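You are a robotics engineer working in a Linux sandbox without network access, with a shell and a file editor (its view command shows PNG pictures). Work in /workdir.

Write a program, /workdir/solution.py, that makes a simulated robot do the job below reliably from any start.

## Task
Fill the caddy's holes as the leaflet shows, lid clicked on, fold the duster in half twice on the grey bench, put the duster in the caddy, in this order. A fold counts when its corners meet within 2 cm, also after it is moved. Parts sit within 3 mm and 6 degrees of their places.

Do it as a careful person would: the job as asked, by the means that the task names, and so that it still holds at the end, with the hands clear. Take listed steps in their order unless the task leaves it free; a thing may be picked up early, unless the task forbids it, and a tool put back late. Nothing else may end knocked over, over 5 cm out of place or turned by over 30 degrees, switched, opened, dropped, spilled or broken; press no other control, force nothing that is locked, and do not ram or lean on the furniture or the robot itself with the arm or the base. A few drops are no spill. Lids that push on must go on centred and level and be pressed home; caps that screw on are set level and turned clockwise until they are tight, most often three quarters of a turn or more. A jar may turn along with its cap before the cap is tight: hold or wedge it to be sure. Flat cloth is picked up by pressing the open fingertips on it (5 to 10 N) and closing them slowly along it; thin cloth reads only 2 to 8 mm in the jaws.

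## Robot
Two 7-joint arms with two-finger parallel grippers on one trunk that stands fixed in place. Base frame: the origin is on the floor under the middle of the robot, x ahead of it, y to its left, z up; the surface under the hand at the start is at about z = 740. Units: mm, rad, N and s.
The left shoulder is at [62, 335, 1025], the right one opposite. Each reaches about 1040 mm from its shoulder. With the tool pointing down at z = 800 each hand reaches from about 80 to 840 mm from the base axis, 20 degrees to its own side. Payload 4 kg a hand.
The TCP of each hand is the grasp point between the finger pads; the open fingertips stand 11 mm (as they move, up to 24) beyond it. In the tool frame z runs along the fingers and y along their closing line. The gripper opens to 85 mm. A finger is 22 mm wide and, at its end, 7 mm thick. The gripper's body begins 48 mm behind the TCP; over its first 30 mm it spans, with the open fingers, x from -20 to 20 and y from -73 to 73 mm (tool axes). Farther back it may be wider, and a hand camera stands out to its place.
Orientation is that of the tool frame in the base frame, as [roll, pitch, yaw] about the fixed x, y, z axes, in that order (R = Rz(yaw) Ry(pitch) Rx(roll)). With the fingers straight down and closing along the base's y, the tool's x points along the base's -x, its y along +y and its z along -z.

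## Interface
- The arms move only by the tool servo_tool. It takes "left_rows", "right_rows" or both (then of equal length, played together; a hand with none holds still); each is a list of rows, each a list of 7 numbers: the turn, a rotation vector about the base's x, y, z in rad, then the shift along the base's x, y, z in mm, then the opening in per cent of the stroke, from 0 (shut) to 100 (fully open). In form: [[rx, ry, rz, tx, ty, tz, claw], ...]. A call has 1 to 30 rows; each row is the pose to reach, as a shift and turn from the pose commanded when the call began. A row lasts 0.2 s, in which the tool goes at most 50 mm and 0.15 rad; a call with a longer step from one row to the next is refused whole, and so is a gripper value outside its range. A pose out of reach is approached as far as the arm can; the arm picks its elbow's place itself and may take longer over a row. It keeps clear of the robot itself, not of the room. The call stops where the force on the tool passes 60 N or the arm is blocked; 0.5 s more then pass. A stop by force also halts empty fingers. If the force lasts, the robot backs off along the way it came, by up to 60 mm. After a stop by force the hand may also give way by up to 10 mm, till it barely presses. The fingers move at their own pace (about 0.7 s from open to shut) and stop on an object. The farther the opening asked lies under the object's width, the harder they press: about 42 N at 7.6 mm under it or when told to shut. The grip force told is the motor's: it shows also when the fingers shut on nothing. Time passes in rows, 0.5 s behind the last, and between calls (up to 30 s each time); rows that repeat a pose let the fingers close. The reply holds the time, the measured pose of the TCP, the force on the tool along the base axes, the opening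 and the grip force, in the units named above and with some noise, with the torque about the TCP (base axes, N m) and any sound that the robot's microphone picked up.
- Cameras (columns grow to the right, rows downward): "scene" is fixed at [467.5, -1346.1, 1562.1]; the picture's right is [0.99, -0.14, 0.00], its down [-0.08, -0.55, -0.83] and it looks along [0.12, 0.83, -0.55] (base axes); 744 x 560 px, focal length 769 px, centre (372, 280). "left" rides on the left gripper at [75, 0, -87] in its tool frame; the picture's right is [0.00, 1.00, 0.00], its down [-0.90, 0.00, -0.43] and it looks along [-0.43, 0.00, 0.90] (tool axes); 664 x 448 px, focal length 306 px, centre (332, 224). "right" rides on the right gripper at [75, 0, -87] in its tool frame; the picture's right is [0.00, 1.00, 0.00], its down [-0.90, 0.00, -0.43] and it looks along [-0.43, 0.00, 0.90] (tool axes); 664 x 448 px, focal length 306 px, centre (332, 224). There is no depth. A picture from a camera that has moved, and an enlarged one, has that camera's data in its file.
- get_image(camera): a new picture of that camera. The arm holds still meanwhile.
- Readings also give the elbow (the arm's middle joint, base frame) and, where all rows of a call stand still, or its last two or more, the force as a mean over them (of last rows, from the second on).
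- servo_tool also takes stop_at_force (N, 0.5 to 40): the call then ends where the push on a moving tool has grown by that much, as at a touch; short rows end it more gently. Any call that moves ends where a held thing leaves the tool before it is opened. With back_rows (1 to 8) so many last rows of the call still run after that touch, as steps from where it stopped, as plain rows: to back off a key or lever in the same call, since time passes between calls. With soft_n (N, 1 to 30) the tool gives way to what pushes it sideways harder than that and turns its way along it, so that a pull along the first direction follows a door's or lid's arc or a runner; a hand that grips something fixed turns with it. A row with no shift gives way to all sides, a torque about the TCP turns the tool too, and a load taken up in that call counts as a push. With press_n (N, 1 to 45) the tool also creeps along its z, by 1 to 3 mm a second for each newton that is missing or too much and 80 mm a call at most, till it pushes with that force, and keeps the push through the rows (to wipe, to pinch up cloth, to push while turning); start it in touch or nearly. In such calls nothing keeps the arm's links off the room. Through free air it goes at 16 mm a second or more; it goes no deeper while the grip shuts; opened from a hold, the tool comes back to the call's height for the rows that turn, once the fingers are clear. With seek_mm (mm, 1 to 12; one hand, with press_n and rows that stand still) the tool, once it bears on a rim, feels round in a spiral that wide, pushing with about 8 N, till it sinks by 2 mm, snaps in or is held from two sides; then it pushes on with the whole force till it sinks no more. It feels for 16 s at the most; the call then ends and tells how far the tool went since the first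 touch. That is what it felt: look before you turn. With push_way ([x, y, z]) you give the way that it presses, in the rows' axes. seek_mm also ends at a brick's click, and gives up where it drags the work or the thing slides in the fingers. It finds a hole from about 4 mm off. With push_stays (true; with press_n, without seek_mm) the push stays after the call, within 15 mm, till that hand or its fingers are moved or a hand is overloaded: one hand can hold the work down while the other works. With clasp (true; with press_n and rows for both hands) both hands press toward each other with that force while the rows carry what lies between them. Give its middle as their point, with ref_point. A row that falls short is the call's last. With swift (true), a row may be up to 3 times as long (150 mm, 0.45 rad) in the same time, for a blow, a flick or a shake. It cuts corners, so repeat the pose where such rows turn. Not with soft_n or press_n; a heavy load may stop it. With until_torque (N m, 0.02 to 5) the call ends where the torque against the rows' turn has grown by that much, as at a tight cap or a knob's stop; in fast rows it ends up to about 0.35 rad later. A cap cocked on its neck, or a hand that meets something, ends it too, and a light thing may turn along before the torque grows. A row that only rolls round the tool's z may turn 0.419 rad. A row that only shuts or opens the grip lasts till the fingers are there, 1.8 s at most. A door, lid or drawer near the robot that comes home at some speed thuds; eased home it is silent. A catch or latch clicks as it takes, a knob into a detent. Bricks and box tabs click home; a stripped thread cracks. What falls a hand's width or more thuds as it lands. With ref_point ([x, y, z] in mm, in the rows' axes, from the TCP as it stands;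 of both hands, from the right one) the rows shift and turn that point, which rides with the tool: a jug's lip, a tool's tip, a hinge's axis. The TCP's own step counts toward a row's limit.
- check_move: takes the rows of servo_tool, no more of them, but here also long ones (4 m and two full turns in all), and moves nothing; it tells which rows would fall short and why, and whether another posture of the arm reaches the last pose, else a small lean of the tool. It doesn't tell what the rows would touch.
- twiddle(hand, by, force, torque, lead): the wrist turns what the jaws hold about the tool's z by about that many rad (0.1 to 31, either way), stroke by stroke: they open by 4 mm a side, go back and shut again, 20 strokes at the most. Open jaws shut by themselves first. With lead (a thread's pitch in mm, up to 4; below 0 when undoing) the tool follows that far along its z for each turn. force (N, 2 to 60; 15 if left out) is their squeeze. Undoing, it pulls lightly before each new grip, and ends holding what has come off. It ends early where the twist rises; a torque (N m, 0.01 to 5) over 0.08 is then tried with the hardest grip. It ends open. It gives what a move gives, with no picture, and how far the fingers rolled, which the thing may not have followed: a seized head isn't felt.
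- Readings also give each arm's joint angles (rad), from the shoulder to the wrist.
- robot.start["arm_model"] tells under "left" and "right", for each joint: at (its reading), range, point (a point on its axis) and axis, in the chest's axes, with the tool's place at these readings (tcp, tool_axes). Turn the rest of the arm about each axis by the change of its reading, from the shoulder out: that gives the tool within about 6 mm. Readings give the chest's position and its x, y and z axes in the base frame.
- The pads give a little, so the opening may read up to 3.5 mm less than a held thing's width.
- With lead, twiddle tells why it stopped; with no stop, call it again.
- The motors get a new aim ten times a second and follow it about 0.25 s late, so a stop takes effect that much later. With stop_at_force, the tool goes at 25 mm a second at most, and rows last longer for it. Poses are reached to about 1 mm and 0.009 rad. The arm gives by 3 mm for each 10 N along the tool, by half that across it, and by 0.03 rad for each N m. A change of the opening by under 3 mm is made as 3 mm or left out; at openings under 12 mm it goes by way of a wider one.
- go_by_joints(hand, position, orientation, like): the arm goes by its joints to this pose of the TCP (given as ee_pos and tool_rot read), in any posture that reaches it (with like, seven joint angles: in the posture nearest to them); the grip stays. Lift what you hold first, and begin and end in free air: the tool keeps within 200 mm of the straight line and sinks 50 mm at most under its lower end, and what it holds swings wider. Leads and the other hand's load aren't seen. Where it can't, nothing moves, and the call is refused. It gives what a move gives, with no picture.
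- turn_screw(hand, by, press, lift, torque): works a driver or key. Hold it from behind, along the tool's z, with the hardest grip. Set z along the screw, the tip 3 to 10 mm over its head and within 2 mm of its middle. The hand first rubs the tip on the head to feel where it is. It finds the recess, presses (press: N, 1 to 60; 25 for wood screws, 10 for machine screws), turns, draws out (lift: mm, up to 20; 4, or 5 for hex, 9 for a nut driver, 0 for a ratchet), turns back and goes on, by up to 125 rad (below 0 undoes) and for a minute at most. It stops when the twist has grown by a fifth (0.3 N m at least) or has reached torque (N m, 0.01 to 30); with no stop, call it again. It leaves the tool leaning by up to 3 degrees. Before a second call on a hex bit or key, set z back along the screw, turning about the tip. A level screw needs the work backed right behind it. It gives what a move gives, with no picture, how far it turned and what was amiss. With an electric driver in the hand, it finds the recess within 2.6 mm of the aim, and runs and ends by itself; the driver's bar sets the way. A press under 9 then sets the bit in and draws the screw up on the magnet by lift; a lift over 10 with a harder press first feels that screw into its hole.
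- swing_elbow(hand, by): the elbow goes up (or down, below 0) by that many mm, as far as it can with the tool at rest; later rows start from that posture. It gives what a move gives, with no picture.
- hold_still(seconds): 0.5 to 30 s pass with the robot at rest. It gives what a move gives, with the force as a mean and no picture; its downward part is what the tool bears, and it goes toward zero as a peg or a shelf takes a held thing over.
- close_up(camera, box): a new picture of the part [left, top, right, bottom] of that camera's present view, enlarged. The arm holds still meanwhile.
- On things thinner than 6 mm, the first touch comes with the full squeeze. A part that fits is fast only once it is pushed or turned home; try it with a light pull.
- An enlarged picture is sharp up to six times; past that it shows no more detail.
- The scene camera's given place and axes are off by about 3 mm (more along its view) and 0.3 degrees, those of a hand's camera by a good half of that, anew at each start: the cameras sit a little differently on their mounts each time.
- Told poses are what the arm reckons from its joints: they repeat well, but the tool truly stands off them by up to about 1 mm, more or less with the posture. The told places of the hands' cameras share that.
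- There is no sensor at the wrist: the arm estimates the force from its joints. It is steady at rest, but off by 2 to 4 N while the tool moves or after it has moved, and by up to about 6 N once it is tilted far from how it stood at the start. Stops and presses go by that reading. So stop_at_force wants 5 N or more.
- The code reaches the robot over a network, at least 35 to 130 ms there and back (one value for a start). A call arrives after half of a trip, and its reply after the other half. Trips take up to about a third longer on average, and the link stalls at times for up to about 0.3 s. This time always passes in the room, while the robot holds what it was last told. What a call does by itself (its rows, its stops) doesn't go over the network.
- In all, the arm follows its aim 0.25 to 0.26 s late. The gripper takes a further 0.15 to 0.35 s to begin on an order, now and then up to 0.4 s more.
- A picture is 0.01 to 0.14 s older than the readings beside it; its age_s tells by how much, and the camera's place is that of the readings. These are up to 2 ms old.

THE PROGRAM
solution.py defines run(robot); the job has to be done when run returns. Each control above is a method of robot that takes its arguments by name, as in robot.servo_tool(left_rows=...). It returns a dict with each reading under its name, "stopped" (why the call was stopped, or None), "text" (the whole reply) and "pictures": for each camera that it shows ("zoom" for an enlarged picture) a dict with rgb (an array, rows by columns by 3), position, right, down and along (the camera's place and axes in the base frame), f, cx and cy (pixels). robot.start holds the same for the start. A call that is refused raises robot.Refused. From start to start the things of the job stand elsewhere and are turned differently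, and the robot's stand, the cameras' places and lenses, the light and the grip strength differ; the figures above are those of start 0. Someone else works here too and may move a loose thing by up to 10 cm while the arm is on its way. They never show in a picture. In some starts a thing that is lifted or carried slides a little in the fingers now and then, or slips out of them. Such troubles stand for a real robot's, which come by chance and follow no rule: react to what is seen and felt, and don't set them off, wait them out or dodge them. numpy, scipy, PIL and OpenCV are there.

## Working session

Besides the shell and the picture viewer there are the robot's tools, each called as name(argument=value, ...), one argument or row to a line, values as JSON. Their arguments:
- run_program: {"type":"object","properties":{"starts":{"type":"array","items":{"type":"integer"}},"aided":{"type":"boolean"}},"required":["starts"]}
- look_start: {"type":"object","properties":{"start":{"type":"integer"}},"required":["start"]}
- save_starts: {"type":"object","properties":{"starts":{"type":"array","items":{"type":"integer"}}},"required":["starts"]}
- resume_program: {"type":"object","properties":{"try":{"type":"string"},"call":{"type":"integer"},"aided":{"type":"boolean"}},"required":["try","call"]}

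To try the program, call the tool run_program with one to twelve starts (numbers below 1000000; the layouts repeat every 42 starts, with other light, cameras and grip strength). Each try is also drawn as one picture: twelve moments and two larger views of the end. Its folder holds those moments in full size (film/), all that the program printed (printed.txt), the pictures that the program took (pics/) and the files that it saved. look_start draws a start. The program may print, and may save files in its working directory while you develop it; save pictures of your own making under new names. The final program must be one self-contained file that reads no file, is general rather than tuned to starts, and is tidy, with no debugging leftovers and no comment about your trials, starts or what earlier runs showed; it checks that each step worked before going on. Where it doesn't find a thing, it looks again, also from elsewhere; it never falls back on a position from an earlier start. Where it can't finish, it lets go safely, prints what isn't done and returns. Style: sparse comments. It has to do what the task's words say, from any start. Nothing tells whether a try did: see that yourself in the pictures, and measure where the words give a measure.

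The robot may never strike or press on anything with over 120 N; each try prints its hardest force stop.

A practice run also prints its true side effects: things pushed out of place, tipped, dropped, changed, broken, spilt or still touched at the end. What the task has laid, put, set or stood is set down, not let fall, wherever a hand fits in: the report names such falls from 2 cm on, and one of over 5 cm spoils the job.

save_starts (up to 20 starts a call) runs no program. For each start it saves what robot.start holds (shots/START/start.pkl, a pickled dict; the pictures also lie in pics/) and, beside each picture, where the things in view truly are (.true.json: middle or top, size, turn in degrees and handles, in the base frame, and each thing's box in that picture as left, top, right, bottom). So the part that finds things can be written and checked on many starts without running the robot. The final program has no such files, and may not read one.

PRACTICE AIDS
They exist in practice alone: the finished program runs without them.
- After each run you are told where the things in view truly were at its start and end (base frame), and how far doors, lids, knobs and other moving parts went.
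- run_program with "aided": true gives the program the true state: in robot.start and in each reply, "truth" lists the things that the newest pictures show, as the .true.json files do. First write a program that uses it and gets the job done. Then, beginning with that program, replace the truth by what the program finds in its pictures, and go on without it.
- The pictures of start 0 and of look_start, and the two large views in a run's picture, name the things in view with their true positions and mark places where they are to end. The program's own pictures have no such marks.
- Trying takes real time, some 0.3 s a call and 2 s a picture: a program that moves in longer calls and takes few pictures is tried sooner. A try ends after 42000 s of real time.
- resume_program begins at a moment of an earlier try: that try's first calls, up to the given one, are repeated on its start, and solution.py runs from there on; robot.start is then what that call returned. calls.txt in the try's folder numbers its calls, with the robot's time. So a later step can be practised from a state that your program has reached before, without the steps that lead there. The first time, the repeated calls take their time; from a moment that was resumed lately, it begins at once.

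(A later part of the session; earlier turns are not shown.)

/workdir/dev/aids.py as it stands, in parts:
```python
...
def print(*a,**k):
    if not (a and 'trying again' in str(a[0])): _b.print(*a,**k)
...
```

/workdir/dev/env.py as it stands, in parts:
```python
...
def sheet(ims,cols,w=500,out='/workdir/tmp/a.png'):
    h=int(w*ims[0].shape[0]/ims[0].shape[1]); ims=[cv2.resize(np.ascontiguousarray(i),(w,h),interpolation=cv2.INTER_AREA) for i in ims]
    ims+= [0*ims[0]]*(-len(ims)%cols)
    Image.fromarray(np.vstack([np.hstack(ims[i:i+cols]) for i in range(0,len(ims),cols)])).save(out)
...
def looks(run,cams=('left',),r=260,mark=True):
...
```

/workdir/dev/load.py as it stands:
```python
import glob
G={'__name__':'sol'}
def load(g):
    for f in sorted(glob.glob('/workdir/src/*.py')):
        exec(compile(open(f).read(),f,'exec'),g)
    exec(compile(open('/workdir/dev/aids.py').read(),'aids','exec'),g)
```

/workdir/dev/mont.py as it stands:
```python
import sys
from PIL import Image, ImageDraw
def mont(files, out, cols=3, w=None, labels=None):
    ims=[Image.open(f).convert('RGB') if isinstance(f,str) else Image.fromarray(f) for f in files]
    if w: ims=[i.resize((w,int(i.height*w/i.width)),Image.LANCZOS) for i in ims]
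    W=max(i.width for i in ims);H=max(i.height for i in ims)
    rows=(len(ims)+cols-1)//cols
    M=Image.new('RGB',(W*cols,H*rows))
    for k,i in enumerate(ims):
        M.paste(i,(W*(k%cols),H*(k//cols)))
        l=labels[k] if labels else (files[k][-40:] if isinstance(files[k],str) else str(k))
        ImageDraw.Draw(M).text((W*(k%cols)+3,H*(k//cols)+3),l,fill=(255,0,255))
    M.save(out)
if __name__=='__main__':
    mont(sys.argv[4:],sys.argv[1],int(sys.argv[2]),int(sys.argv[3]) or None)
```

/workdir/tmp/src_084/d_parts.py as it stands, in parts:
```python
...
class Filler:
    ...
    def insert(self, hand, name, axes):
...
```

```bash
cd /workdir && cat src/d_parts.py
```

```text
PITCHES = (0.0, 0.2, -0.2, 0.4, -0.35, 0.6)
CAN_TOP = CADDY_FLOOR + 42
LID_SEAT = CADDY_FLOOR + 34.5
HOVER = 56.0
PAD_MIDDLE = 12 * UP


def grip_point(name, pose, axes):
    """Where the TCP is when it holds a part that rests in this pose."""
    width, height, depth = GRIPS[name]
    above_ground = width / 2 if is_lying(pose[1]) else height
    depth = min(depth, (above_ground - 1.5 - 9 * abs(axes[2, 0])) / -axes[2, 2])
    return pose[0] + height * pose[1][:, 2] - (fingertip(width) - depth) * axes[:, 2]


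def headroom(name, axes):
    """How far a hand rises from its grip to be clear of a part."""
    return (GRIPS[name][0] / 2 if is_lying(axes) else SIZES[name][1] - GRIPS[name][1]) + 42


def heading_of(axes):
    return bearing(across(axes[:, 1]))


def slipped(hold, axes, slid, tilt):
    """A hold after the part has slid down and tipped between the pads."""
    spin = turn(np.multiply.outer(tilt, [0, 1, 0]))
    origin = hold[0] - np.multiply.outer(slid, axes[2]) - PAD_MIDDLE
    return PAD_MIDDLE + (spin @ origin[..., None])[..., 0], spin @ hold[1]


def cheapest(options):
    best = min(options, key=lambda option: option[0], default=None)
    if best is None:
        raise Failed("the arms have no way to do it")
    return best


class Filler:
    """Puts the parts into the caddy. A hold is a part's pose in the tool frame."""

    def __init__(self, place):
        self.place, self.rig = place, place.rig
        self.hand = self.part = self.hold = self.source = self.lost_at = None
        self.fell = self.upside_down = False
        self.empty, self.fitted, self.tilt = [], set(), 0.0

    def seat(self, name):
        if name == "lid":
            return at(self.place.parts["can"][0], LID_SEAT), turn(self.place.caddy[2] * UP)
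        return at(out_of(self.place.caddy, HOLES[name]), CADDY_FLOOR), turn(self.place.caddy[2] * UP)

    def stance(self, hand, name, pose, pitch, turns=None, seated=False):
        """The cost and the tool axes of the best way to hold a part in this pose, headed by one of turns from its yaw."""
        place = self.place
        outward, yaw = bearing(pose[0] - SHOULDER[hand]), row_of(name, *pose)[2]
        balls = hand_balls(GRIPS[name][0] + (10 if seated else 22))
        parked = placed(hand_balls(STROKE), *PARK[OTHER[hand]])
        options = [(math.inf, None)]
        for swing in turns or np.arange(0, 6.28, math.pi / (2 if name == "bar" else 12)):
            axes = tool_axes(yaw + swing, pitch)
            pos = grip_point(name, pose, axes)
            effort = max(strain(hand, pos, axes), strain(hand, at(pos, 890), axes))
            if effort >= 1:
                continue
            swept = np.concatenate([placed(balls, pos + z * UP, axes) for z in (0, 25, 60)])
            room = place.clearance(swept, (name, "can") if pose[0][2] > BLOCK_TOP + 12 else (name,), parked)
            if room > 1.5:
                cost = 1.5 * effort ** 2 + 0.15 * abs(wrap(yaw + swing - outward)) + max(0, 12 - room) / 5
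                options.append((cost + max(0, 10 - place.heap_distance(swept)) / 6 + 0.3 * seated * abs(math.sin(swing)), axes))
        return cheapest(options)

    def carry_plan(self, hand, name, source, goal, seated=False, turns=None, pitches=PITCHES, tip_by=0.0):
        """The cheapest (cost, hand, axes to pick with, axes to put down with) between two poses."""
        best = (math.inf, hand, None, None)
        for pitch in pitches:
            if 3 * abs(pitch) < best[0]:
                cost, pick = self.stance(hand, name, source, pitch, turns)
                if cost < math.inf:
                    more, put = self.stance(hand, name, goal, pitch + tip_by, None if tip_by else turns, seated)
                    best = cheapest([best, (cost + more + 3 * abs(pitch), hand, pick, put)])
        return best

    def free_spots(self, name):
        """Free places on the bench that both hands get at, the best first."""
        place = self.place
        spots = lattice(np.arange(320, 700, 20), np.arange(-260, 460, 20), [BENCH_Z])
        room = place.room_on_bench(spots) + 25
        for other, (origin, _) in place.parts.items():
            if other != name:
                room = np.minimum(room, np.linalg.norm(spots[:, :2] - origin[:2], axis=1) - SIZES[other][0])
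        if len(place.heap):
            room = np.minimum(room, np.linalg.norm(spots[:, None, :2] - place.heap, axis=2).min(1))
        far = np.max([np.linalg.norm(spots[:, :2] - SHOULDER[hand][:2], axis=1) for hand in HANDS], 0)
        cost = np.maximum(far - 600, 0) / 60 + np.maximum(130 - room, 0) / 30 + np.abs(spots[:, 1]) / 400
        return spots[room > 65][np.argsort(cost[room > 65])]

    def ways_onward(self, name):
        """Plans that take a standing part to its seat, or to where the other hand gets it."""
        source, seat = self.place.parts[name], self.seat(name)
        plans = [(*self.carry_plan(hand, name, source, seat, True), None) for hand in HANDS]
        if cheapest(plans)[0] > 4:
            for spot, hand in itertools.product(self.free_spots(name)[:12:6], HANDS):
                last = nearer_hand(seat[0])
                goal = spot, turn(bearing(spot - SHOULDER[last]) * UP)
                cost, *first = self.carry_plan(hand, name, source, goal)
                if cost < math.inf and norm(spot - source[0]) > 40:
                    plans.append((cost + 2 + self.carry_plan(last, name, goal, seat, True)[0], *first, goal))
        return plans

    def ways_up(self, name):
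        """Plans that stand a lying part up, or lay it where that can be done."""
        source, plans = self.place.parts[name], []
        for spot, hand in itertools.product(self.free_spots(name)[:24:8], HANDS):
            outward = bearing(spot - SHOULDER[hand])
            upright = spot, turn(outward * UP)
            laid = pose_of(resting(name, self.place.ground, True), at(spot, outward + math.pi))
            for swing, pitches, tip_by in ((math.pi, (0.9, 1.05), -math.pi / 2), (0.0, (-0.55, -0.7), math.pi / 2)):
                plans.append((*self.carry_plan(hand, name, source, upright, False, [swing], pitches, tip_by), upright))
                cost, *rest = self.carry_plan(hand, name, source, laid, False, [swing])
                plans.append((cost + 8, *rest, laid))
        return plans

    def sight(self, hand, name, seated=False):
        """Looks closely at a resting part and takes its exact place."""
        place = self.place
        origin, axes = place.parts[name]
        lying, known = is_lying(axes), row_of(name, origin, axes)
        view = self.rig.peer(hand, origin + SIZES[name][1] * 0.6 * axes[:, 2], 55).without([], place.heap)
        poses = resting(name, place.ground, True) if lying else standing(origin[2])
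        spin = 0.04 if lying else 0.07 * (name == "bar")
        rows = lattice(np.arange(-15, 16, 2.5), np.arange(-15, 16, 2.5), np.arange(-12, 13, 3) * spin if spin else [0])
        row, score = search(SHAPES[name].above(BLOCK_TOP - origin[2] if seated else -1), [view], poses, known + rows, (1, 1, spin), 1.5, 0.4, 2)
        note("sight", name, row, score, row - known)
        found = score > (0.2 if seated else 0.27)
        if found:
            place.parts[name] = pose_of(poses, row)
        return found

    def settle(self, hand, pos, axes):
        """Takes out what is left between the hand and a pose."""
        rig = self.rig
        if norm(rig.pos(hand) - pos) > 0.35 or Rotation.from_matrix(rig.axes(hand) @ axes.T).magnitude() > 0.006:
            rig.move(hand, pos, axes, speed=40)

    def pick(self, hand, name, axes):
        place, rig = self.place, self.rig
        width, planned = GRIPS[name][0], place.parts[name]
        above = grip_point(name, planned, axes) + headroom(name, planned[1]) * UP
        place.travel(hand, above, axes, claw=min(width + 22, STROKE))
        if not self.sight(hand, name):
            raise Failed(f"the {name} is not where it was")
        pose = place.parts[name]
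        axes = pose[1] @ planned[1].T @ axes
        pos = grip_point(name, pose, axes)
        rig.move(hand, at(pos, above[2] - 15), axes)
        rig.move(hand, pos, axes, speed=60, stop_at_force=12)
        if rig.pos(hand)[2] > pos[2] + 4:
            raise Failed(f"the fingers met something at the {name}")
        self.settle(hand, pos, axes)
        rig.jaws({hand: width - 10}, 4)
        note("grip", name, rig.width(hand), rig.state[hand + "_finger_force"], rig.pos(hand) - pos)
        self.check_grip(name)
        del place.parts[name]
        self.source, self.tilt = (pose, axes), 0.0
        self.hold = rig.axes(hand).T @ (pose[0] - rig.pos(hand)) * [1, 0, 1], axes.T @ pose[1]
        rig.shift(hand, 26 * UP, speed=80)

    def holds(self, name):
        return abs(self.rig.width(self.hand) - GRIPS[name][0] + 1) < 3.5 and self.rig.claw[self.hand] < GRIPS[name][0] - 5

    def check_grip(self, name):
        if not self.holds(name):
            raise Failed(f"the {name} is not in the jaws")

    def held_pose(self, hand):
        return self.rig.pos(hand) + self.rig.axes(hand) @ self.hold[0], self.rig.axes(hand) @ self.hold[1]

    def carry(self, hand, name, origin, axes):
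        """Brings the held part to a place and makes up for how it has moved in the fingers; gives the hand's axes."""
        rig, height = self.rig, SIZES[name][1]
        self.check_grip(name)
        axes = axes @ hinge(1, -self.tilt)
        load = np.concatenate([part_balls(name, self.hold[0] - sunk * axes[2], self.hold[1]) for sunk in (0, height / 4)])
        self.place.travel(hand, origin - axes @ self.hold[0], axes, load=load)
        self.check_grip(name)
        slid, tilt = self.sight_hold(hand, name)
        if slid or tilt:
            self.hold, self.tilt, axes = slipped(self.hold, axes, slid, tilt), self.tilt + tilt, axes @ hinge(1, -tilt)
            rig.reach({hand: [(origin - axes @ self.hold[0], axes)]}, speed=60)
        return axes

    def sight_hold(self, hand, name):
        """How far the held part has slid down and tipped in the fingers."""
        pos, axes, height = self.rig.pos(hand), self.rig.axes(hand), SIZES[name][1]
        origin, own = self.held_pose(hand)
        view = self.rig.peer(hand, origin + 0.6 * height * own[:, 2], 50)
        view.open = np.ones_like(view.open)
        tilts = [0] if name in ("can", "lid") else np.arange(-11, 12) * 0.04
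        slid, tilt, x, y = lattice(np.arange(-4, 0.55 * height, 1), tilts, (-1, 0, 1), (-0.6, 0, 0.6)).T
        origins, turned = slipped(self.hold, axes, slid, tilt)
        poses = pos + (origins + np.c_[x, y, 0 * x]) @ axes.T, axes @ turned
        scores = SHAPES[name].edge_score([view], *poses, 0.5) * (1 + SHAPES[name].tone_score([view], *poses))
        moved = (slid > 2) | (np.abs(tilt) > 0.05)
        best = np.argmax(scores * (1 - 0.08 * moved - 0.004 * np.abs(slid) - 0.02 * np.abs(x)))
        note("slide", name, slid[best], tilt[best], scores[best] / 2, true_hold(self.rig, hand, name, origin, own))
        return moved[best] * max(slid[best], 0), tilt[best] * (abs(tilt[best]) > 0.05)

    def sight_caddy(self, hand, name, held):
        """Takes the caddy's exact place from a close view of its holes."""
        place = self.place
        view = self.rig.peer(hand, at(self.seat(name)[0], BLOCK_TOP), 95).without([held] + place.hulls())
        shape = block_shape(PARTS[PARTS.index(name):])
        hole = at(HOLES[name], 0)
        poses = standing(lambda rows: BENCH_Z + rows[:, 3], pivot=hole)
        start = np.array([*out_of(place.caddy, hole)[:2], place.caddy[2], 0])
        rows = start + lattice(np.arange(-12, 13, 3), np.arange(-12, 13, 3), (-0.04, 0, 0.04), [0])
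        matches = [search(shape, [view], poses, some, (1, 1, 0.01, 1), 2, 0.5, 2) for some in (start[None], rows)]
        row, score = max(matches, key=lambda match: match[1])
        note("block", name, (row - start) * [1, 1, 57.3, 1], score, shape.edge_score([view], *poses(row[None]), 0.5))
        if score < 0.2 or shape.edge_score([view], *poses(row[None]), 0.5)[0] < 0.48 or abs(row[3]) > 5:
            raise Failed("the caddy is not where it was")
        place.set_caddy(at(pose_of(poses, row)[0], row[2]))

    def sight_can(self, hand, held):
        origin, axes = self.seat("can")
        view = self.rig.peer(hand, at(origin, CAN_TOP), 55).without([held])
        rim = Shape([(25, 0), (25, 1)]).ring(25, 0, 60, 1).spot("cream", [(8, 0, -4), (0, 12, -4), (0, -12, -4)])
        rows = at(origin, 0) + lattice(np.arange(-12, 13, 2), np.arange(-12, 13, 2), [0])
        row, score = search(rim, [view], standing(CAN_TOP), rows, (1, 1, 0), 1.2, 0.4, 1)
        note("rim", row[:2] - origin[:2], score)
        if score < 0.3:
            raise Failed("the open can is not where it was")
        self.place.parts["can"] = at(row, origin[2]), axes

    def hover_offset(self, name, axes):
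        """From its target to where a held part leaves the camera a free view of it."""
        radius, height = SIZES[name]
        ahead, eye = at(way(heading_of(axes)), 0), axes @ (CAMERA_AT - self.hold[0])
        hidden = max(radius + (radius - eye @ ahead) * (HOVER + z) / (eye[2] - z) for z in (0, height))
        return HOVER * UP - (hidden + radius + 8) * ahead

    def insert(self, hand, name, axes):
        place, rig = self.place, self.rig
        planned = place.caddy[2]
        mouth = CAN_TOP if name == "lid" else BLOCK_TOP
        axes = self.carry(hand, name, at(self.seat(name)[0], mouth) + self.hover_offset(name, axes), axes)
        held = part_hull(name, *self.held_pose(hand), 3)
        if name == "lid":
            self.sight_can(hand, held)
        else:
            self.sight_caddy(hand, name, held)
        axes, seat = turn((place.caddy[2] - planned) * UP) @ axes, self.seat(name)
        home = seat[0] - axes @ self.hold[0]
        entry = home + (mouth - seat[0][2]) * UP
        rig.move(hand, at(home, rig.pos(hand)[2]), axes, speed=90)
        rig.move(hand, entry + 4 * UP, axes, speed=60, stop_at_force=12)
        self.check_grip(name)
        if rig.pos(hand)[2] > entry[2] + 8:
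            raise Failed(f"the {name} met something on its way down")
        self.settle(hand, entry + 4 * UP, axes)
        rig.sounds = ""
        rig.move(hand, entry - 6 * UP, axes, speed=15)
        on_rim = rig.pos(hand)[2] > entry[2] - 2.7
        note("entry", name, rig.pos(hand) - entry, rig.force(hand))
        self.check_grip(name)
        if on_rim:
            rig.shift(hand, 3 * UP)
            self.feel_round(hand)
        elif name != "lid":
            rig.shift(hand, (home[2] - rig.pos(hand)[2]) * UP, speed=20)
        note("home", name, rig.pos(hand) - home, rig.force(hand))
        if rig.pos(hand)[2] > home[2] + (5.5 if name == "lid" else 8):
            self.upside_down = self.fell and name == "lid"
            raise Failed(f"the {name} did not go into its hole")
        self.let_go(hand, name, seat)
        if name == "lid":
            self.press_lid(hand, axes)
        if not self.is_seated(hand, name) and self.missing([name]):
            raise Failed(f"the {name} does not sit in its place")

    def is_seated(self, hand, name):
        parts, seat = self.place.parts, self.seat(name)
        parts[name] = seat
        note("seated?", name, tz(self.rig, name))
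        if not self.sight(hand, name, True) or norm(parts[name][0] - seat[0]) > (9 if name == "lid" else 4.5):
            del parts[name]
        return name in parts

    def missing(self, names):
        """Those of these parts that no slanting look at the block shows in their places."""
        place = self.place
        for tilt in (0.4, 0.3, -0.3):
            if names:
                middle, slant = out_of(place.caddy, HOLES["stick"]), across(way(place.caddy[2]))
                hand = nearer_hand(middle)
                place.overlook(middle, 280, slant=tilt * slant * math.copysign(1, slant @ (middle - SHOULDER[hand][:2])))
                names = [name for name in names if not self.is_seated(hand, name)]
            if names:
                place.seek_caddy()
        return names

    def feel_round(self, hand):
        self.rig.jaws({hand: self.rig.claw[hand]}, 2, press_n=8, seek_mm=4, push_way=[0, 0, -1])

    def press_lid(self, hand, axes):
        """Presses the middle of the lid with the fingertips, harder and harder till it clicks."""
        rig = self.rig
        clear = rig.pos(hand)
        corner = [-7 * np.sign(round(axes[2, 0], 1)), 0, fingertip(12)]
        touch = self.place.parts["lid"][0] + 12.5 * UP - axes @ corner
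        rig.jaws({hand: 12}, 2)
        rig.move(hand, touch + 8 * UP, axes, speed=70)
        rig.move(hand, touch + 2 * UP, axes, speed=12)
        for force in (8, 15, 22, 30, 38, 45):
            if force == 15 and rig.pos(hand)[2] > touch[2] + 3.5:
                self.feel_round(hand)
            if force <= 15 or "snap" not in rig.sounds:
                rig.jaws({hand: 12}, 2, press_n=force, push_way=[0, 0, -1])
                note("press", force, rig.pos(hand) - touch, rig.force(hand), rig.sounds)
        rig.shift(hand, 15 * UP, speed=40)
        rig.move(hand, clear, axes, claw=70)
        if "snap" not in rig.sounds:
            self.upside_down = self.fell
            raise Failed("the lid did not click on")

    def let_go(self, hand, name, pose):
        self.rig.jaws({hand: GRIPS[name][0] + 10}, 3)
        self.place.parts[name] = pose
        self.rig.shift(hand, headroom(name, pose[1]) * UP, speed=90)

    def set_down(self, hand, name, pose, axes):
        axes = self.carry(hand, name, pose[0] + 30 * UP, axes)
        self.rig.move(hand, pose[0] - axes @ self.hold[0] - 2 * UP, axes, speed=25, stop_at_force=10)
        self.let_go(hand, name, (pose[0], axes @ self.hold[1]))

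    def turn_over(self, giver, name, spot):
        """Passes the held part to the other hand, which takes it by its other end and stands it on the spot."""
        place, rig, taker = self.place, self.rig, OTHER[giver]
        width, height, depth = GRIPS[name]
        pitch = math.asin(self.source[1][2, 0]) + math.pi / 2
        self.carry(giver, name, at((min(spot[0], 520), 0), 930), tool_axes(-SIDE[giver] * math.pi / 2, pitch))
        axes = leaning(0.0, [0, SIDE[giver] * math.pi / 2])
        foot = fingertip(width) - depth + height
        pos = self.held_pose(giver)[0] - (foot - SIZES[name][1]) * axes[:, 2]
        place.travel(taker, pos - 90 * axes[:, 2], axes, claw=width + 20)
        rig.move(taker, pos, axes, speed=60)
        rig.jaws({taker: width - 10}, 4)
        if abs(rig.width(taker) - width) > 4:
            rig.jaws({taker: STROKE})
            rig.shift(taker, -90 * axes[:, 2])
            raise Failed(f"the {name} could not be passed from hand to hand")
        rig.jaws({giver: width + 20}, 3)
        rig.shift(giver, -90 * rig.axes(giver)[:, 2])
        self.hand, self.hold, self.tilt = taker, (foot * UP, tool_axes(0.0).T), 0.0
        self.source, self.upside_down = ((spot, np.eye(3)), tool_axes(0.0)), False
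        place.park(giver)
        self.set_down(taker, name, *self.source)

    def ways_aside(self, name):
        """Plans that stand a part on a free spot."""
        goals = [(spot, np.eye(3)) for spot in self.free_spots(None)[:12:6]]
        return [(*self.carry_plan(hand, name, self.place.parts[name], goal), goal) for goal in goals for hand in HANDS]

    def advance(self, name):
        """Carries a part one stage on its way, or a neighbour out of the way; tells whether the part is in its place."""
        parts = self.place.parts
        plans = [(*plan, name) for plan in (self.ways_up if is_lying(parts[name][1]) else self.ways_onward)(name)]
        for other in PARTS[PARTS.index(name) + 1:]:
            blocked = all(plan[0] == math.inf for plan in plans)
            if blocked and other in parts and not is_lying(parts[other][1]) and norm(parts[other][0] - parts[name][0]) < 110:
                plans += [(*plan, other) for plan in self.ways_aside(other)]
        cost, hand, pick, put, goal, name = cheapest(plans + [(math.inf, None, None, None, None, name)])
        note("plan", name, np.array([p[0] for p in plans]), hand, goal is None)
        if cost == math.inf:
            raise Failed(f"no hand can take the {name} to its place")
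        self.hand, self.part = hand, name
        self.place.park(OTHER[hand])
        self.pick(hand, name, pick)
        if self.upside_down:
            self.turn_over(hand, name, self.free_spots(name)[0])
        elif goal is not None:
            self.set_down(hand, name, goal, put)
        else:
            self.insert(hand, name, put)
            return True
        return False

    def recover(self, name):
        """Frees the hand after a trouble, and forgets where the part is unless it is in sight."""
        place, rig, hand = self.place, self.rig, self.hand
        if name not in place.parts:
            self.lost_at = rig.pos(hand)
        rig.shift(hand, max(0.0, 850 - rig.pos(hand)[2]) * UP, speed=60)
        if self.holds(name) and name not in place.parts:
            with contextlib.suppress(Failed):
                self.set_down(hand, name, *self.source)
                self.lost_at = None
        self.fell |= name not in place.parts
        if name in place.parts and not self.sight(hand, name):
            self.forget(name)
        place.seek_caddy()

    def forget(self, name):
        spot = row_of(name, *self.place.parts.pop(name))[:2]
        self.empty.append(spot)
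        self.lost_at = spot if self.lost_at is None else self.lost_at

    def fit(self, name):
        self.lost_at, self.empty, self.fell, self.upside_down = None, [], False, False
        if name == "lid" and "can" not in self.fitted:
            raise Failed("the can is not in its hole")
        for _ in range(14):
            self.hand = None
            if name not in self.place.parts:
                self.place.seek_part(name, self.lost_at, self.empty)
            try:
                if self.advance(name):
                    self.fitted.add(name)
                    return
            except Failed as trouble:
                print(f"{trouble}; trying again")
                note("TROUBLE", trouble)
                if self.hand is None:
                    self.forget(name)
                else:
                    with contextlib.suppress(Failed):
                        self.recover(self.part)
        raise Failed(f"the {name} could not be put in its place")

    def fill(self):
        """Fits the parts in the leaflet's order, and once more those that are not seen in their places."""
        for _ in range(2):
            for name in PARTS:
                try:
                    if name not in self.fitted:
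                        self.fit(name)
                except Failed as trouble:
                    print(trouble)
                    note("FAILED", trouble)
            if self.check():
                return

    def check(self):
        """Looks whether all parts sit in the caddy."""
        self.fitted -= set(self.missing([name for name in PARTS[1:] if name in self.fitted]))
        return len(self.fitted) == len(PARTS)
```

```bash
cd /workdir && grep -h "seated?" runs/08[2-4]_start*/notes.txt | awk '{print $4,$5,$6}' | sort | uniq -c; sed -n 1,60p src/c_world.py; grep -n "^1[4-6][0-9] " runs/084_start33/trace.txt | cut -c1-330
```

```text
     65 bar (777.0, 0)
      2 bar (777.0, 180)
      4 brush (769.0, 119)
     32 brush (787.0, 0)
     29 brush (788.0, 0)
      4 brush (788.0, 7)
     32 can (767.0, 0)
     69 lid (786.0, 0)
     71 stick (774.0, 0)
SIZES = {"can": (26.0, 42.0), "lid": (27.0, 11.0), "stick": (13.0, 56.0), "bar": (16.0, 62.0), "brush": (12.0, 83.0)}
# For each part: its width in the jaws, the height on it that is gripped, and how far the fingertips pass that.
GRIPS = {"can": (52.0, 30.0, 8.5), "lid": (53.5, 6.5, 4.2), "stick": (26.0, 40.0, 14.0),
         "bar": (24.0, 43.0, 15.0), "brush": (20.0, 39.0, 14.0)}
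PARK = {hand: (np.array([385.0, 510.0 * SIDE[hand], 950.0]), tool_axes(0.0)) for hand in HANDS}


def nearer_hand(point):
    return "left" if point[1] > 0 else "right"


def hand_balls(width):
    """Balls (x, y, z, radius) that fill a hand, in its tool frame; the first sixteen are the pads."""
    half, tip = width / 2, fingertip(width)
    finger = [(x, half + 3, tip - z, 5) for x in (-6, 6) for z in (5, 14, 23, 32)]
    links = [(0, half + 7, tip - 26, 9), (0, 46, -78, 21), (0, 15, -68, 20), (55, 28, -148, 24)]
    links += [ball for x in (-6, 6) for ball in ((x, half + 18, tip - 50, 14), (x, half / 2 + 36, -56, 15))]
    body = [(80, 0, -97, 23), (-42, 0, -95, 24), (0, 0, -310, 56)] + [(0, 0, -z, 43) for z in range(118, 300, 32)]
    mirrored = [[(x, y * side, z, r) for x, y, z, r in balls for side in (1, -1)] for balls in (finger, links)]
    return np.array(mirrored[0] + mirrored[1] + body, float)


def placed(balls, pos, axes):
    return np.c_[pos + balls[:, :3] @ axes.T, balls[:, 3]]


def forearm_balls(hand, joints):
    points = chain(hand, joints)[0]
    return np.c_[np.linspace(points[5], points[3], 6), np.linspace(55, 70, 6)]


def box_distance(*overhangs):
    overhangs = np.stack(np.broadcast_arrays(*overhangs))
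    return np.linalg.norm(np.maximum(overhangs, 0), axis=0) + np.minimum(overhangs.max(0), 0)


def into(frame, points):
    """The two level coordinates of points in a frame given as x, y and yaw."""
    off = np.asarray(points)[..., :2] - frame[:2]
    return off @ way(frame[2]), off @ across(way(frame[2]))


def out_of(frame, points):
    points = np.array(points, float)
    points[..., :2] = frame[:2] + points[..., :2] @ np.array([way(frame[2]), across(way(frame[2]))])
    return points


def part_hull(name, origin, axes, margin=2.0):
    radius, height = SIZES[name]
    return origin + np.array([at((radius + margin) * way(a), z) for a in np.arange(0, 6.28, 0.4)
                              for z in (-margin, height + margin)]) @ axes.T


def part_balls(name, origin, axes):
    radius, height = SIZES[name]
    if name in ("can", "lid"):
        balls = [(*(radius - 5) * way(a), z, 5) for a in np.arange(0, 6.28, 0.785) for z in (5, height - 5)]
    else:
        balls = [(0, 0, z, radius) for z in np.linspace(radius, height - radius, 4)]
140:140 t256.7 (286s) servo_tool {'right_rows': 2} r [ 795.8 -384.3  869.1] hd53 lean[14. 18.] w24.0 F[-1.7  2.1 -0.9] J[-0.4  1.1 -0.6  0.7  0.2  1.2  1. ]  C[[776, 290, 741], [751, 196, 741], [661, 64, 741], [723, 159, 767]] 
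141:141 t259.3 (289s) servo_tool {'right_rows': 5, 'stop_at_force': 12} r [ 795.2 -385.4  817.5] hd54 lean[14. 19.] w24.0 F[ 0.1  2.5 -1. ] J[-0.4  1.2 -0.6  0.7  0.2  1.1  1.1]  C[[776, 290, 741], [751, 196, 741], [661, 64, 741], [723, 159, 767]] 
142:142 t260.1 (290s) servo_tool {'right_rows': 1} r [ 794.7 -384.9  817.5] hd53 lean[14. 19.] w24.0 F[-0.1  2.  -1. ] J[-0.4  1.2 -0.6  0.7  0.2  1.1  1.1]  C[[776, 290, 741], [751, 196, 741], [661, 64, 741], [723, 159, 767]] 
143:143 t261.5 (292s) servo_tool {'right_rows': 4} r [ 795.6 -384.3  807.8] hd53 lean[14. 18.] w24.0 F[-1.3  2.8  0.7] J[-0.4  1.2 -0.6  0.8  0.2  1.1  1.1]  C[[776, 290, 741], [751, 196, 741], [661, 64, 741], [723, 159, 767]] 
144:144 t262.7 (293s) servo_tool {'right_rows': 3} r [ 795.5 -384.6  797.4] hd53 lean[14. 18.] w24.0 F[-1.3  3.5  2.2] J[-0.4  1.2 -0.6  0.8  0.2  1.1  1.1]  C[[776, 290, 741], [751, 196, 741], [661, 64, 741], [723, 159, 767]] 
145:145 t264.9 (295s) servo_tool {'right_rows': 5} r [ 795.6 -384.8  797.3] hd53 lean[14. 18.] w34.0 F[-0.4  3.   1.3] J[-0.4  1.2 -0.6  0.8  0.2  1.1  1.1]  C[[776, 290, 741], [751, 196, 741], [661, 64, 741], [723, 159, 767]] 
146:146 t266.3 (296s) servo_tool {'right_rows': 4} r [ 796.1 -384.6  858.8] hd53 lean[14. 18.] w34.0 F[ 0.4  1.8 -0.7] J[-0.4  1.2 -0.6  0.7  0.2  1.2  1. ]  C[[776, 290, 741], [751, 196, 741], [661, 64, 741], [723, 159, 767]] 
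147:147 t266.3 (297s) close_up {'camera': 'right', 'box': [196, 171, 464, 351]}  
148:148 t268.6 (298s) servo_tool {'right_rows': 7} r [ 747.1 -141.7  873.5] hd45 lean[24. 24.] w42.0 F[-1.   0.6 -1.5] J[-0.2  0.9 -0.6  1.3  0.2  0.5  0.6]  C[[776, 290, 741], [751, 196, 741], [661, 64, 741], [723, 159, 767]] 
149:149 t268.6 (299s) close_up {'camera': 'right', 'box': [202, 193, 458, 366]}  
150:150 t269.7 (300s) servo_tool {'right_rows': 1} r [ 743.7 -137.7  858.2] hd45 lean[25. 24.] w42.0 F[-0.4  2.3 -1.5] J[-0.2  0.9 -0.6  1.4  0.2  0.4  0.6]  C[[776, 290, 741], [751, 196, 741], [661, 64, 741], [723, 159, 767]] 
151:151 t273.1 (302s) servo_tool {'right_rows': 6, 'stop_at_force': 12} r [ 745.2 -139.   787.3] hd45 lean[24. 24.] w42.0 F[-0.2  0.9 -0.4] J[-0.2  1.  -0.5  1.4  0.2  0.3  0.6]  C[[776, 290, 741], [751, 196, 741], [661, 64, 741], [723, 159, 767]] 
152:152 t273.9 (303s) servo_tool {'right_rows': 1} r [ 744.9 -139.3  788. ] hd45 lean[24. 25.] w42.0 F[-0.2  1.3 -0.9] J[-0.2  1.  -0.5  1.4  0.2  0.3  0.6]  C[[776, 290, 741], [751, 196, 741], [661, 64, 741], [723, 159, 767]] 
153:153 t276.3 (305s) servo_tool {'right_rows': 6} r [ 744.9 -139.4  787.9] hd45 lean[24. 25.] w20.7 F[-0.4  1.2 -0.8] J[-0.2  1.  -0.5  1.4  0.2  0.3  0.6]  C[[776, 290, 741], [751, 196, 741], [661, 64, 741], [723, 159, 767]] 
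154:154 t277.4 (306s) servo_tool {'right_rows': 2} r [ 744.7 -138.8  814.7] hd45 lean[24. 25.] w20.7 F[-1.3  2.  -1.9] J[-0.2  1.  -0.6  1.4  0.2  0.4  0.6]  C[[776, 290, 741], [751, 196, 741], [661, 64, 741], [723, 159, 767]] 
155:155 t280.2 (309s) servo_tool {'right_rows': 10} r [ 797.5 -381.7  865.1] hd53 lean[20. 27.] w20.7 F[-0.9  2.7 -0.3] J[-0.5  1.2 -0.8  0.8  0.2  1.   1.1]  C[[776, 290, 741], [751, 196, 741], [661, 64, 741], [723, 159, 767]] 
156:156 t280.2 (310s) close_up {'camera': 'right', 'box': [125, 151, 537, 429]}  
157:157 t280.2 (311s) close_up {'camera': 'right', 'box': [136, 90, 527, 354]}  
158:158 t282.0 (312s) servo_tool {'right_rows': 3} r [ 822.6 -349.1  865.1] hd53 lean[21. 28.] w20.7 F[-2.7  2.5 -1. ] J[-0.5  1.2 -0.8  0.7  0.2  1.   1.1]  C[[776, 290, 741], [751, 196, 741], [661, 64, 741], [723, 159, 767]] 
159:159 t284.6 (315s) servo_tool {'right_rows': 5, 'stop_at_force': 12} r [ 822.3 -347.2  814. ] hd53 lean[21. 28.] w20.7 F[-1.   2.7 -0.6] J[-0.5  1.3 -0.8  0.8  0.2  0.9  1.1]  C[[776, 290, 741], [751, 196, 741], [661, 64, 741], [723, 159, 767]] 
160:160 t285.4 (316s) servo_tool {'right_rows': 1} r [ 822.9 -347.9  813.7] hd53 lean[21. 27.] w20.7 F[-1.5  2.6 -0.9] J[-0.5  1.3 -0.7  0.8  0.2  0.9  1.1]  C[[776, 290, 741], [751, 196, 741], [661, 64, 741], [723, 159, 767]] 
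161:161 t286.8 (318s) servo_tool {'right_rows': 4} r [ 823.1 -349.1  809.9] hd53 lean[20. 27.] w20.4 F[-1.9  2.1  5.4] J[-0.5  1.3 -0.7  0.8  0.2  0.9  1.1]  C[[776, 290, 741], [751, 196, 741], [661, 64, 741], [723, 159, 767]] 
162:162 t288.3 (320s) servo_tool {'right_rows': 1} r [ 822.4 -348.6  808.2] hd53 lean[20. 28.] w20.4 F[-0.8  3.6 -1.8] J[-0.5  1.3 -0.7  0.8  0.2  1.   1.1]  C[[776, 290, 741], [751, 196, 741], [661, 64, 741], [723, 159, 767]] 
163:163 t306.3 (348s) servo_tool {'right_rows': 4, 'press_n': 8, 'seek_mm': 4, 'push_way': [0, 0, -1]} r [ 822.  -348.   793.3] hd52 lean[22. 27.] w20.4 F[ 2.1 -0.2  5.6] J[-0.5  1.3 -0.7  0.8  0.2  0.9  1.1]  C[[776, 290, 741], [751, 196, 741], [661, 64, 741], [723, 159, 767]] the right tool went since the first touch: [-0.8, 0
164:164 t309.2 (351s) servo_tool {'right_rows': 5} r [ 821.9 -348.1  793.1] hd52 lean[22. 27.] w29.9 F[-0.8  2.9 -1.5] J[-0.5  1.3 -0.7  0.8  0.2  0.9  1.1]  C[[776, 290, 741], [751, 196, 741], [661, 64, 741], [723, 159, 767]] 
165:165 t311.6 (353s) servo_tool {'right_rows': 5} r [ 818.1 -342.8  870. ] hd53 lean[20. 28.] w29.9 F[-0.5  1.9 -1.1] J[-0.4  1.2 -0.7  0.8  0.1  1.   1.1]  C[[776, 290, 741], [751, 196, 741], [661, 64, 741], [723, 159, 767]] 
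166:166 t311.6 (354s) close_up {'camera': 'right', 'box': [208, 194, 478, 376]}  
167:167 t316.4 (357s) servo_tool {'right_rows': 20} r [ 675.7 -368.6  910.3] hd-30 lean[ 22. -13.] w84.8 F[0.1 2.  0.8] J[ 0.2  0.6  0.2  1.6  0.2  0.6 -0.7]  C[[776, 290, 741], [751, 196, 741], [661, 64, 741], [723, 159, 767]] 
168:168 t316.4 (358s) get_image {'camera': 'right'}  
169:169 t316.4 (358s) close_up {'camera': 'right', 'box': [89, 31, 310, 180]}  
```

```bash
cd /workdir && cat tmp/p.py; python3 tmp/p.py 3 560 084_start33 149-179
```

```text
import sys; sys.path.insert(0,'/workdir/dev')
from env import *
ims=[]
for a in sys.argv[3:]:
    if 'start' in a: r=a; V=runviews(r); continue
    lo,_,hi=a.partition('-')
    for n in range(int(lo),int(hi or lo)+1):
        if n in V:
            im=runview(r,n).rgb.copy(); cv2.putText(im,'%s %d'%(r[:3]+r[9:].rjust(3),n),(4,32),0,1.1,(255,0,255),2); ims.append(im)
sheet(ims,int(sys.argv[1]),int(sys.argv[2]))
```

View /workdir/tmp/a.png

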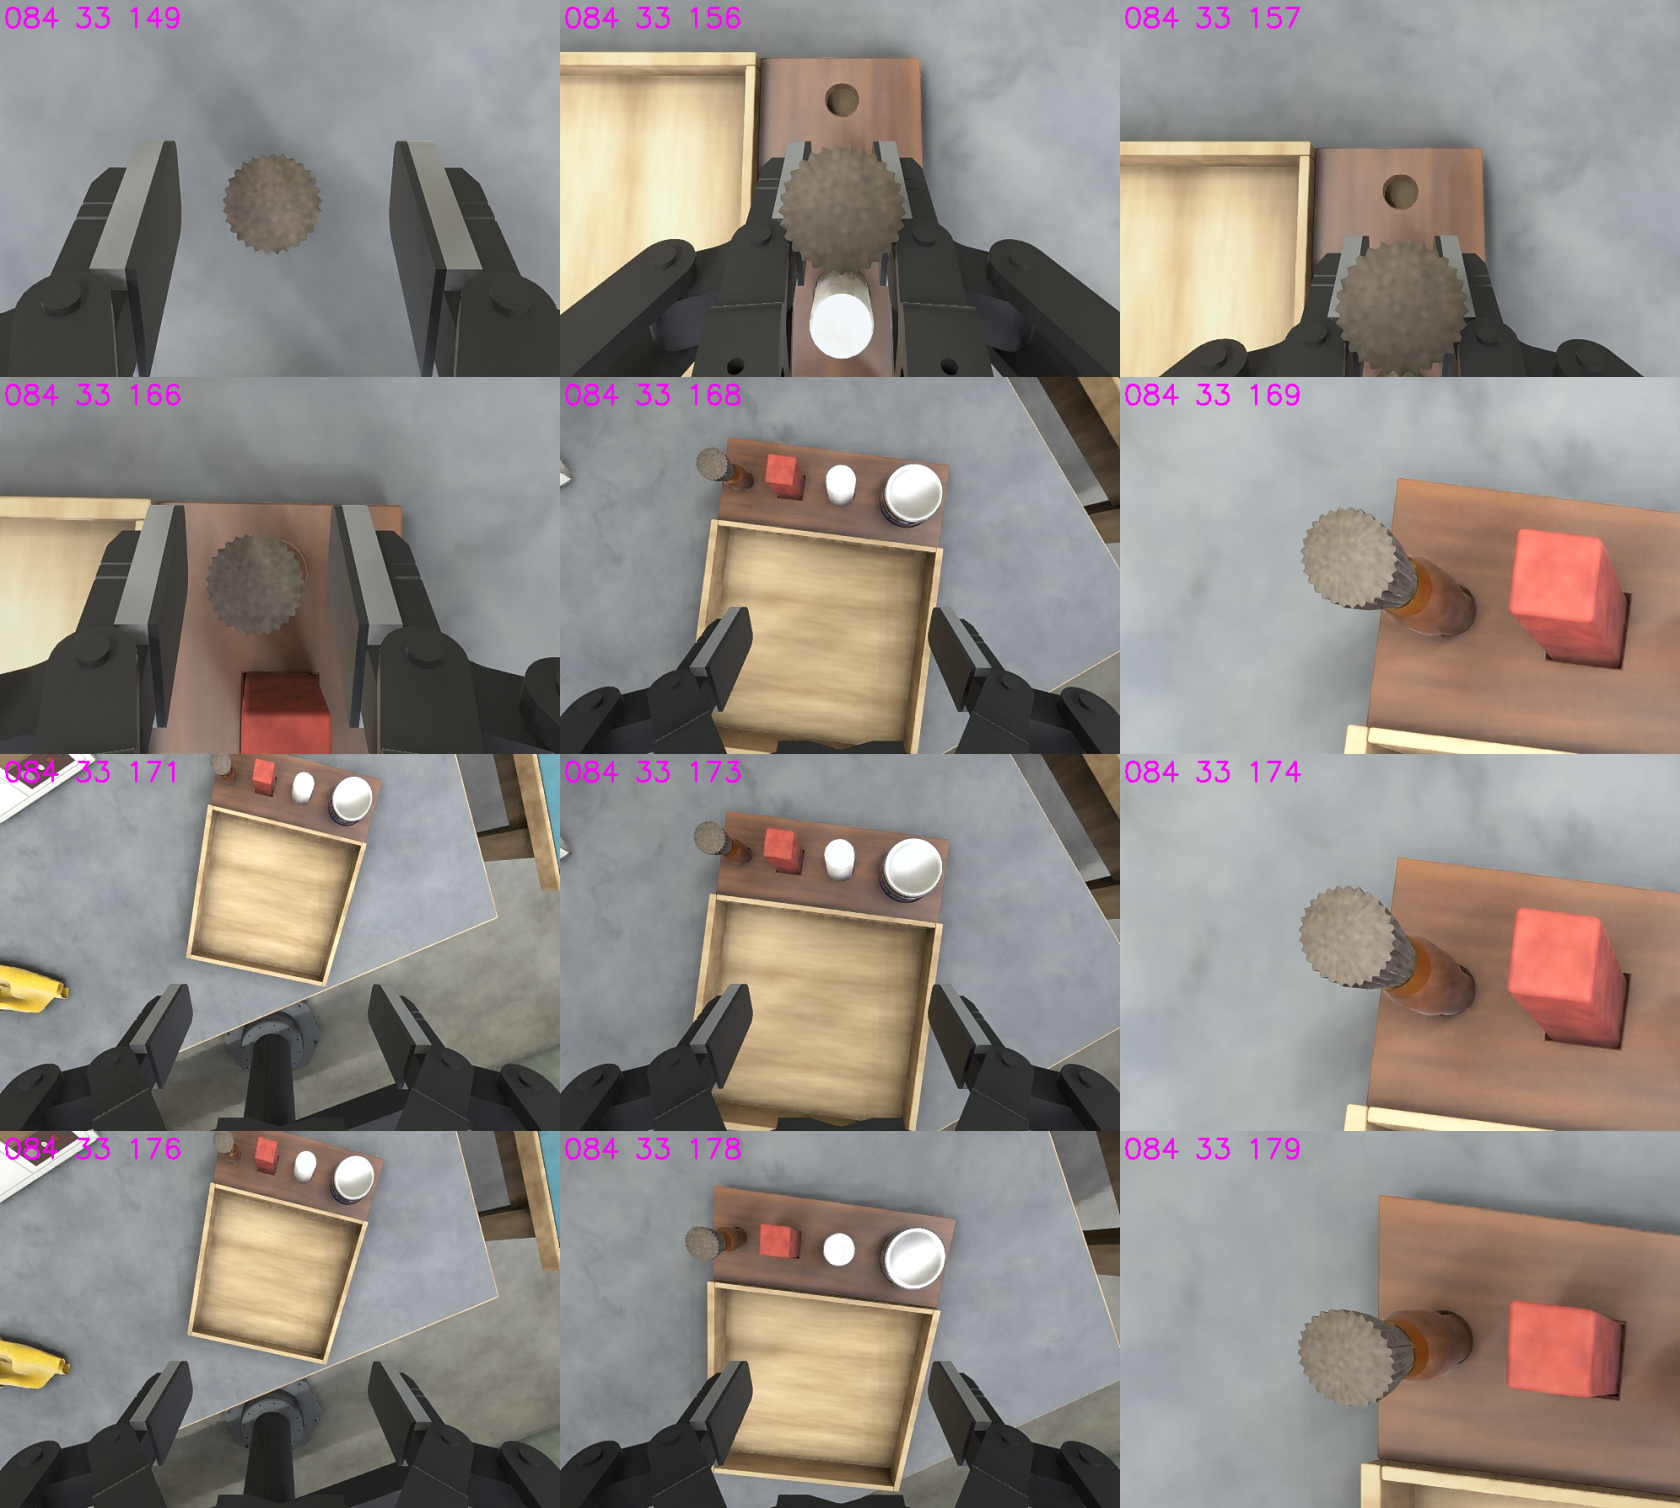

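```bash
cd /workdir && python3 -c "
import sys; sys.path.insert(0,'dev')
from env import *
ims=looks('084_start31'); print(len(ims)); sheet(ims[-11:],4,420)"; grep -v ">>" runs/084_start31/notes.txt | grep -E "PASS|pinched|pulls|LOOK|TROUBLE" | cut -c1-230
```

```text
19
[135 t218] LOOK 0 area 0.22 [[651, 397, 741], [606, 327, 741], [526, 171, 741], [570, 310, 788]] sides [127, 83, 175, 153] open 0.26 top 793.00 w 85.20 85.20
[135 t218] PASS lr 9.75 0 [(0, 20), (2, 41)] | [581.  307.8  -0.5] [541.3 100.    0. ]
[141 t234] pinched [12.8, 2.4] [3.2, 2.4] [0.0, 0.2]
[149 t248] pulls 194.30 222.30 [-0.73 -0.31 -0.87  0.21  0.63  1.41  1.67]
[156 t262] LOOK 0 area 0.32 [[574, 214, 750], [399, 144, 741], [572, -45, 741], [419, 111, 744]] sides [186, 188, 256, 218] open 0.35 top 793.00 w 85.20 85.20
[156 t262] PASS lr 8.18 0 [(1, 45), (2, 45)] | [501.6  58.2   0.9] [541.3 100.    0. ]
[162 t280] pinched [6.4, 5.2] [2.4, 3.2] [-0.0, 0.0]
[169 t293] pulls 183.16 203.16 [-1.    0.76  0.83  1.07  1.81  4.56]
[176 t307] LOOK 0 area 0.30 [[407, 140, 763], [550, 234, 742], [522, -40, 741], [531, 190, 742]] sides [135, 172, 275, 230] open 0.32 top 781.00 w 85.20 85.20
[176 t307] PASS lr 10.87 0 [(0, 56), (2, 49)] | [459.2  82.7   0.5] [541.3 100.    0. ]
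[182 t328] pinched [3.2, 5.2] [3.2, 2.4] [0.0, -0.0]
[196 t349] pulls 226.87 302.87 [-0.67 -0.05  0.32  0.54  0.14 -0.43  0.05 -0.04 -0.05  0.06  0.17  1.55  3.16]
[206 t365] LOOK 0 area 0.27 [[502, 215, 745], [559, 179, 741], [555, -61, 746], [503, 87, 743]] sides [128, 67, 240, 156] open 0.30 top 780.00 w 85.20 85.20
[206 t365] PASS lr 12.65 0 [(1, 42), (3, 45)] | [546.3 172.8  -0.5] [541.3 100.    0. ]
[212 t383] pinched [6.4, 5.6] [3.6, 2.0] [0.1, 0.1]
[222 t399] pulls 126.42 170.42 [0.11 1.68 1.28 1.53 1.35 1.59 1.87 3.51 7.55]
[232 t413] LOOK 0 area 0.25 [[463, 185, 764], [467, 144, 761], [476, 93, 741], [567, 7, 743]] sides [207, 41, 55, 125] open 0.27 top 790.00 w 85.20 84.80
[232 t413] PASS l 3.75 0 [(3, 45)] | [582.4  36.3  -0.5] [450.3 -46.   -1.6]
[238 t428] pinched [8.0] [3.6] [-0.0]
[246 t448] LOOK 0 area 0.31 [[458, 152, 747], [432, 223, 744], [461, 119, 764], [437, -34, 774]] sides [189, 75, 109, 155] open 0.33 top 776.00 w 85.20 84.80
[246 t448] PASS lr 9.06 0 [(0, 29), (3, 46)] | [439.4  67.9   0.1] [541.3 100.    0. ]
[252 t470] pinched [4.8, 4.8] [2.0, 4.4] [0.0, 0.0]
[265 t488] pulls 223.92 291.92 [-0.84  0.5   0.14 -0.38  0.8   0.59  0.93  1.21  1.27  1.88  1.63  3.16]
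[275 t504] LOOK 0 area 0.24 [[609, 162, 741], [509, 233, 741], [597, 116, 775], [548, -50, 767]] sides [222, 122, 150, 173] open 0.27 top 782.00 w 85.20 84.80
[275 t504] PASS rl 10.77 0 [(3, 72), (1, 46)] | [569.9 122.6   0.5] [541.3 100.    0. ]
[281 t524] pinched [6.4, 2.4] [2.8, 2.4] [-0.0, -0.0]
[289 t538] pulls 175.34 203.34 [-1.77 -0.37 -0.03  0.31  0.73  1.56  1.57]
[299 t553] LOOK 0 area 0.22 [[574, 118, 741], [530, 214, 741], [557, 62, 767], [489, -69, 798]] sides [213, 105, 156, 150] open 0.25 top 798.00 w 85.20 85.20
[299 t553] PASS lr 10.07 0 [(1, 47), (3, 28)] | [514.   61.7  -0.1] [541.3 100.    0. ]
[305 t572] pinched [6.0, 6.4] [2.0, 5.6] [0.0, 0.0]
[314 t587] pulls 205.42 241.42 [-0.48  0.32  0.84  0.52  1.88  1.64  2.61  6.  ]
[324 t601] LOOK 0 area 0.26 [[493, 128, 741], [538, 257, 741], [587, 117, 765], [533, -25, 760]] sides [159, 136, 150, 152] open 0.28 top 773.00 w 85.20 85.20
[324 t601] PASS rl 12.43 0 [(2, 51), (1, 46)] | [573.2 165.6   0.4] [541.3 100.    0. ]
[330 t622] pinched [6.4, 3.2] [5.6, 3.2] [-0.1, 0.0]
[338 t635] pulls 132.13 160.13 [-0.64  0.07  0.25  0.62  1.31  2.53  3.7 ]
[345 t649] LOOK 0 area 0.25 [[452, 103, 741], [529, 200, 741], [543, 53, 759], [416, -47, 754]] sides [154, 123, 148, 161] open 0.28 top 788.00 w 85.20 84.80
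[345 t649] PASS lr 8.08 0 [(1, 47), (3, 21)] | [446.7  80.4  -0.6] [541.3 100.    0. ]
[351 t667] pinched [5.6, 3.2] [2.4, 3.2] [-0.0, 0.0]
[364 t687] pulls 204.18 272.18 [-1.13 -0.19 -0.28  0.73  0.47 -0.7   0.51  0.5   0.98  0.76  1.08  3.1 ]
[375 t705] LOOK 0 area 0.26 [[549, 162, 740], [527, 248, 741], [646, 138, 755], [574, -68, 742]] sides [231, 88, 162, 218] open 0.29 top 786.00 w 85.20 84.80
```

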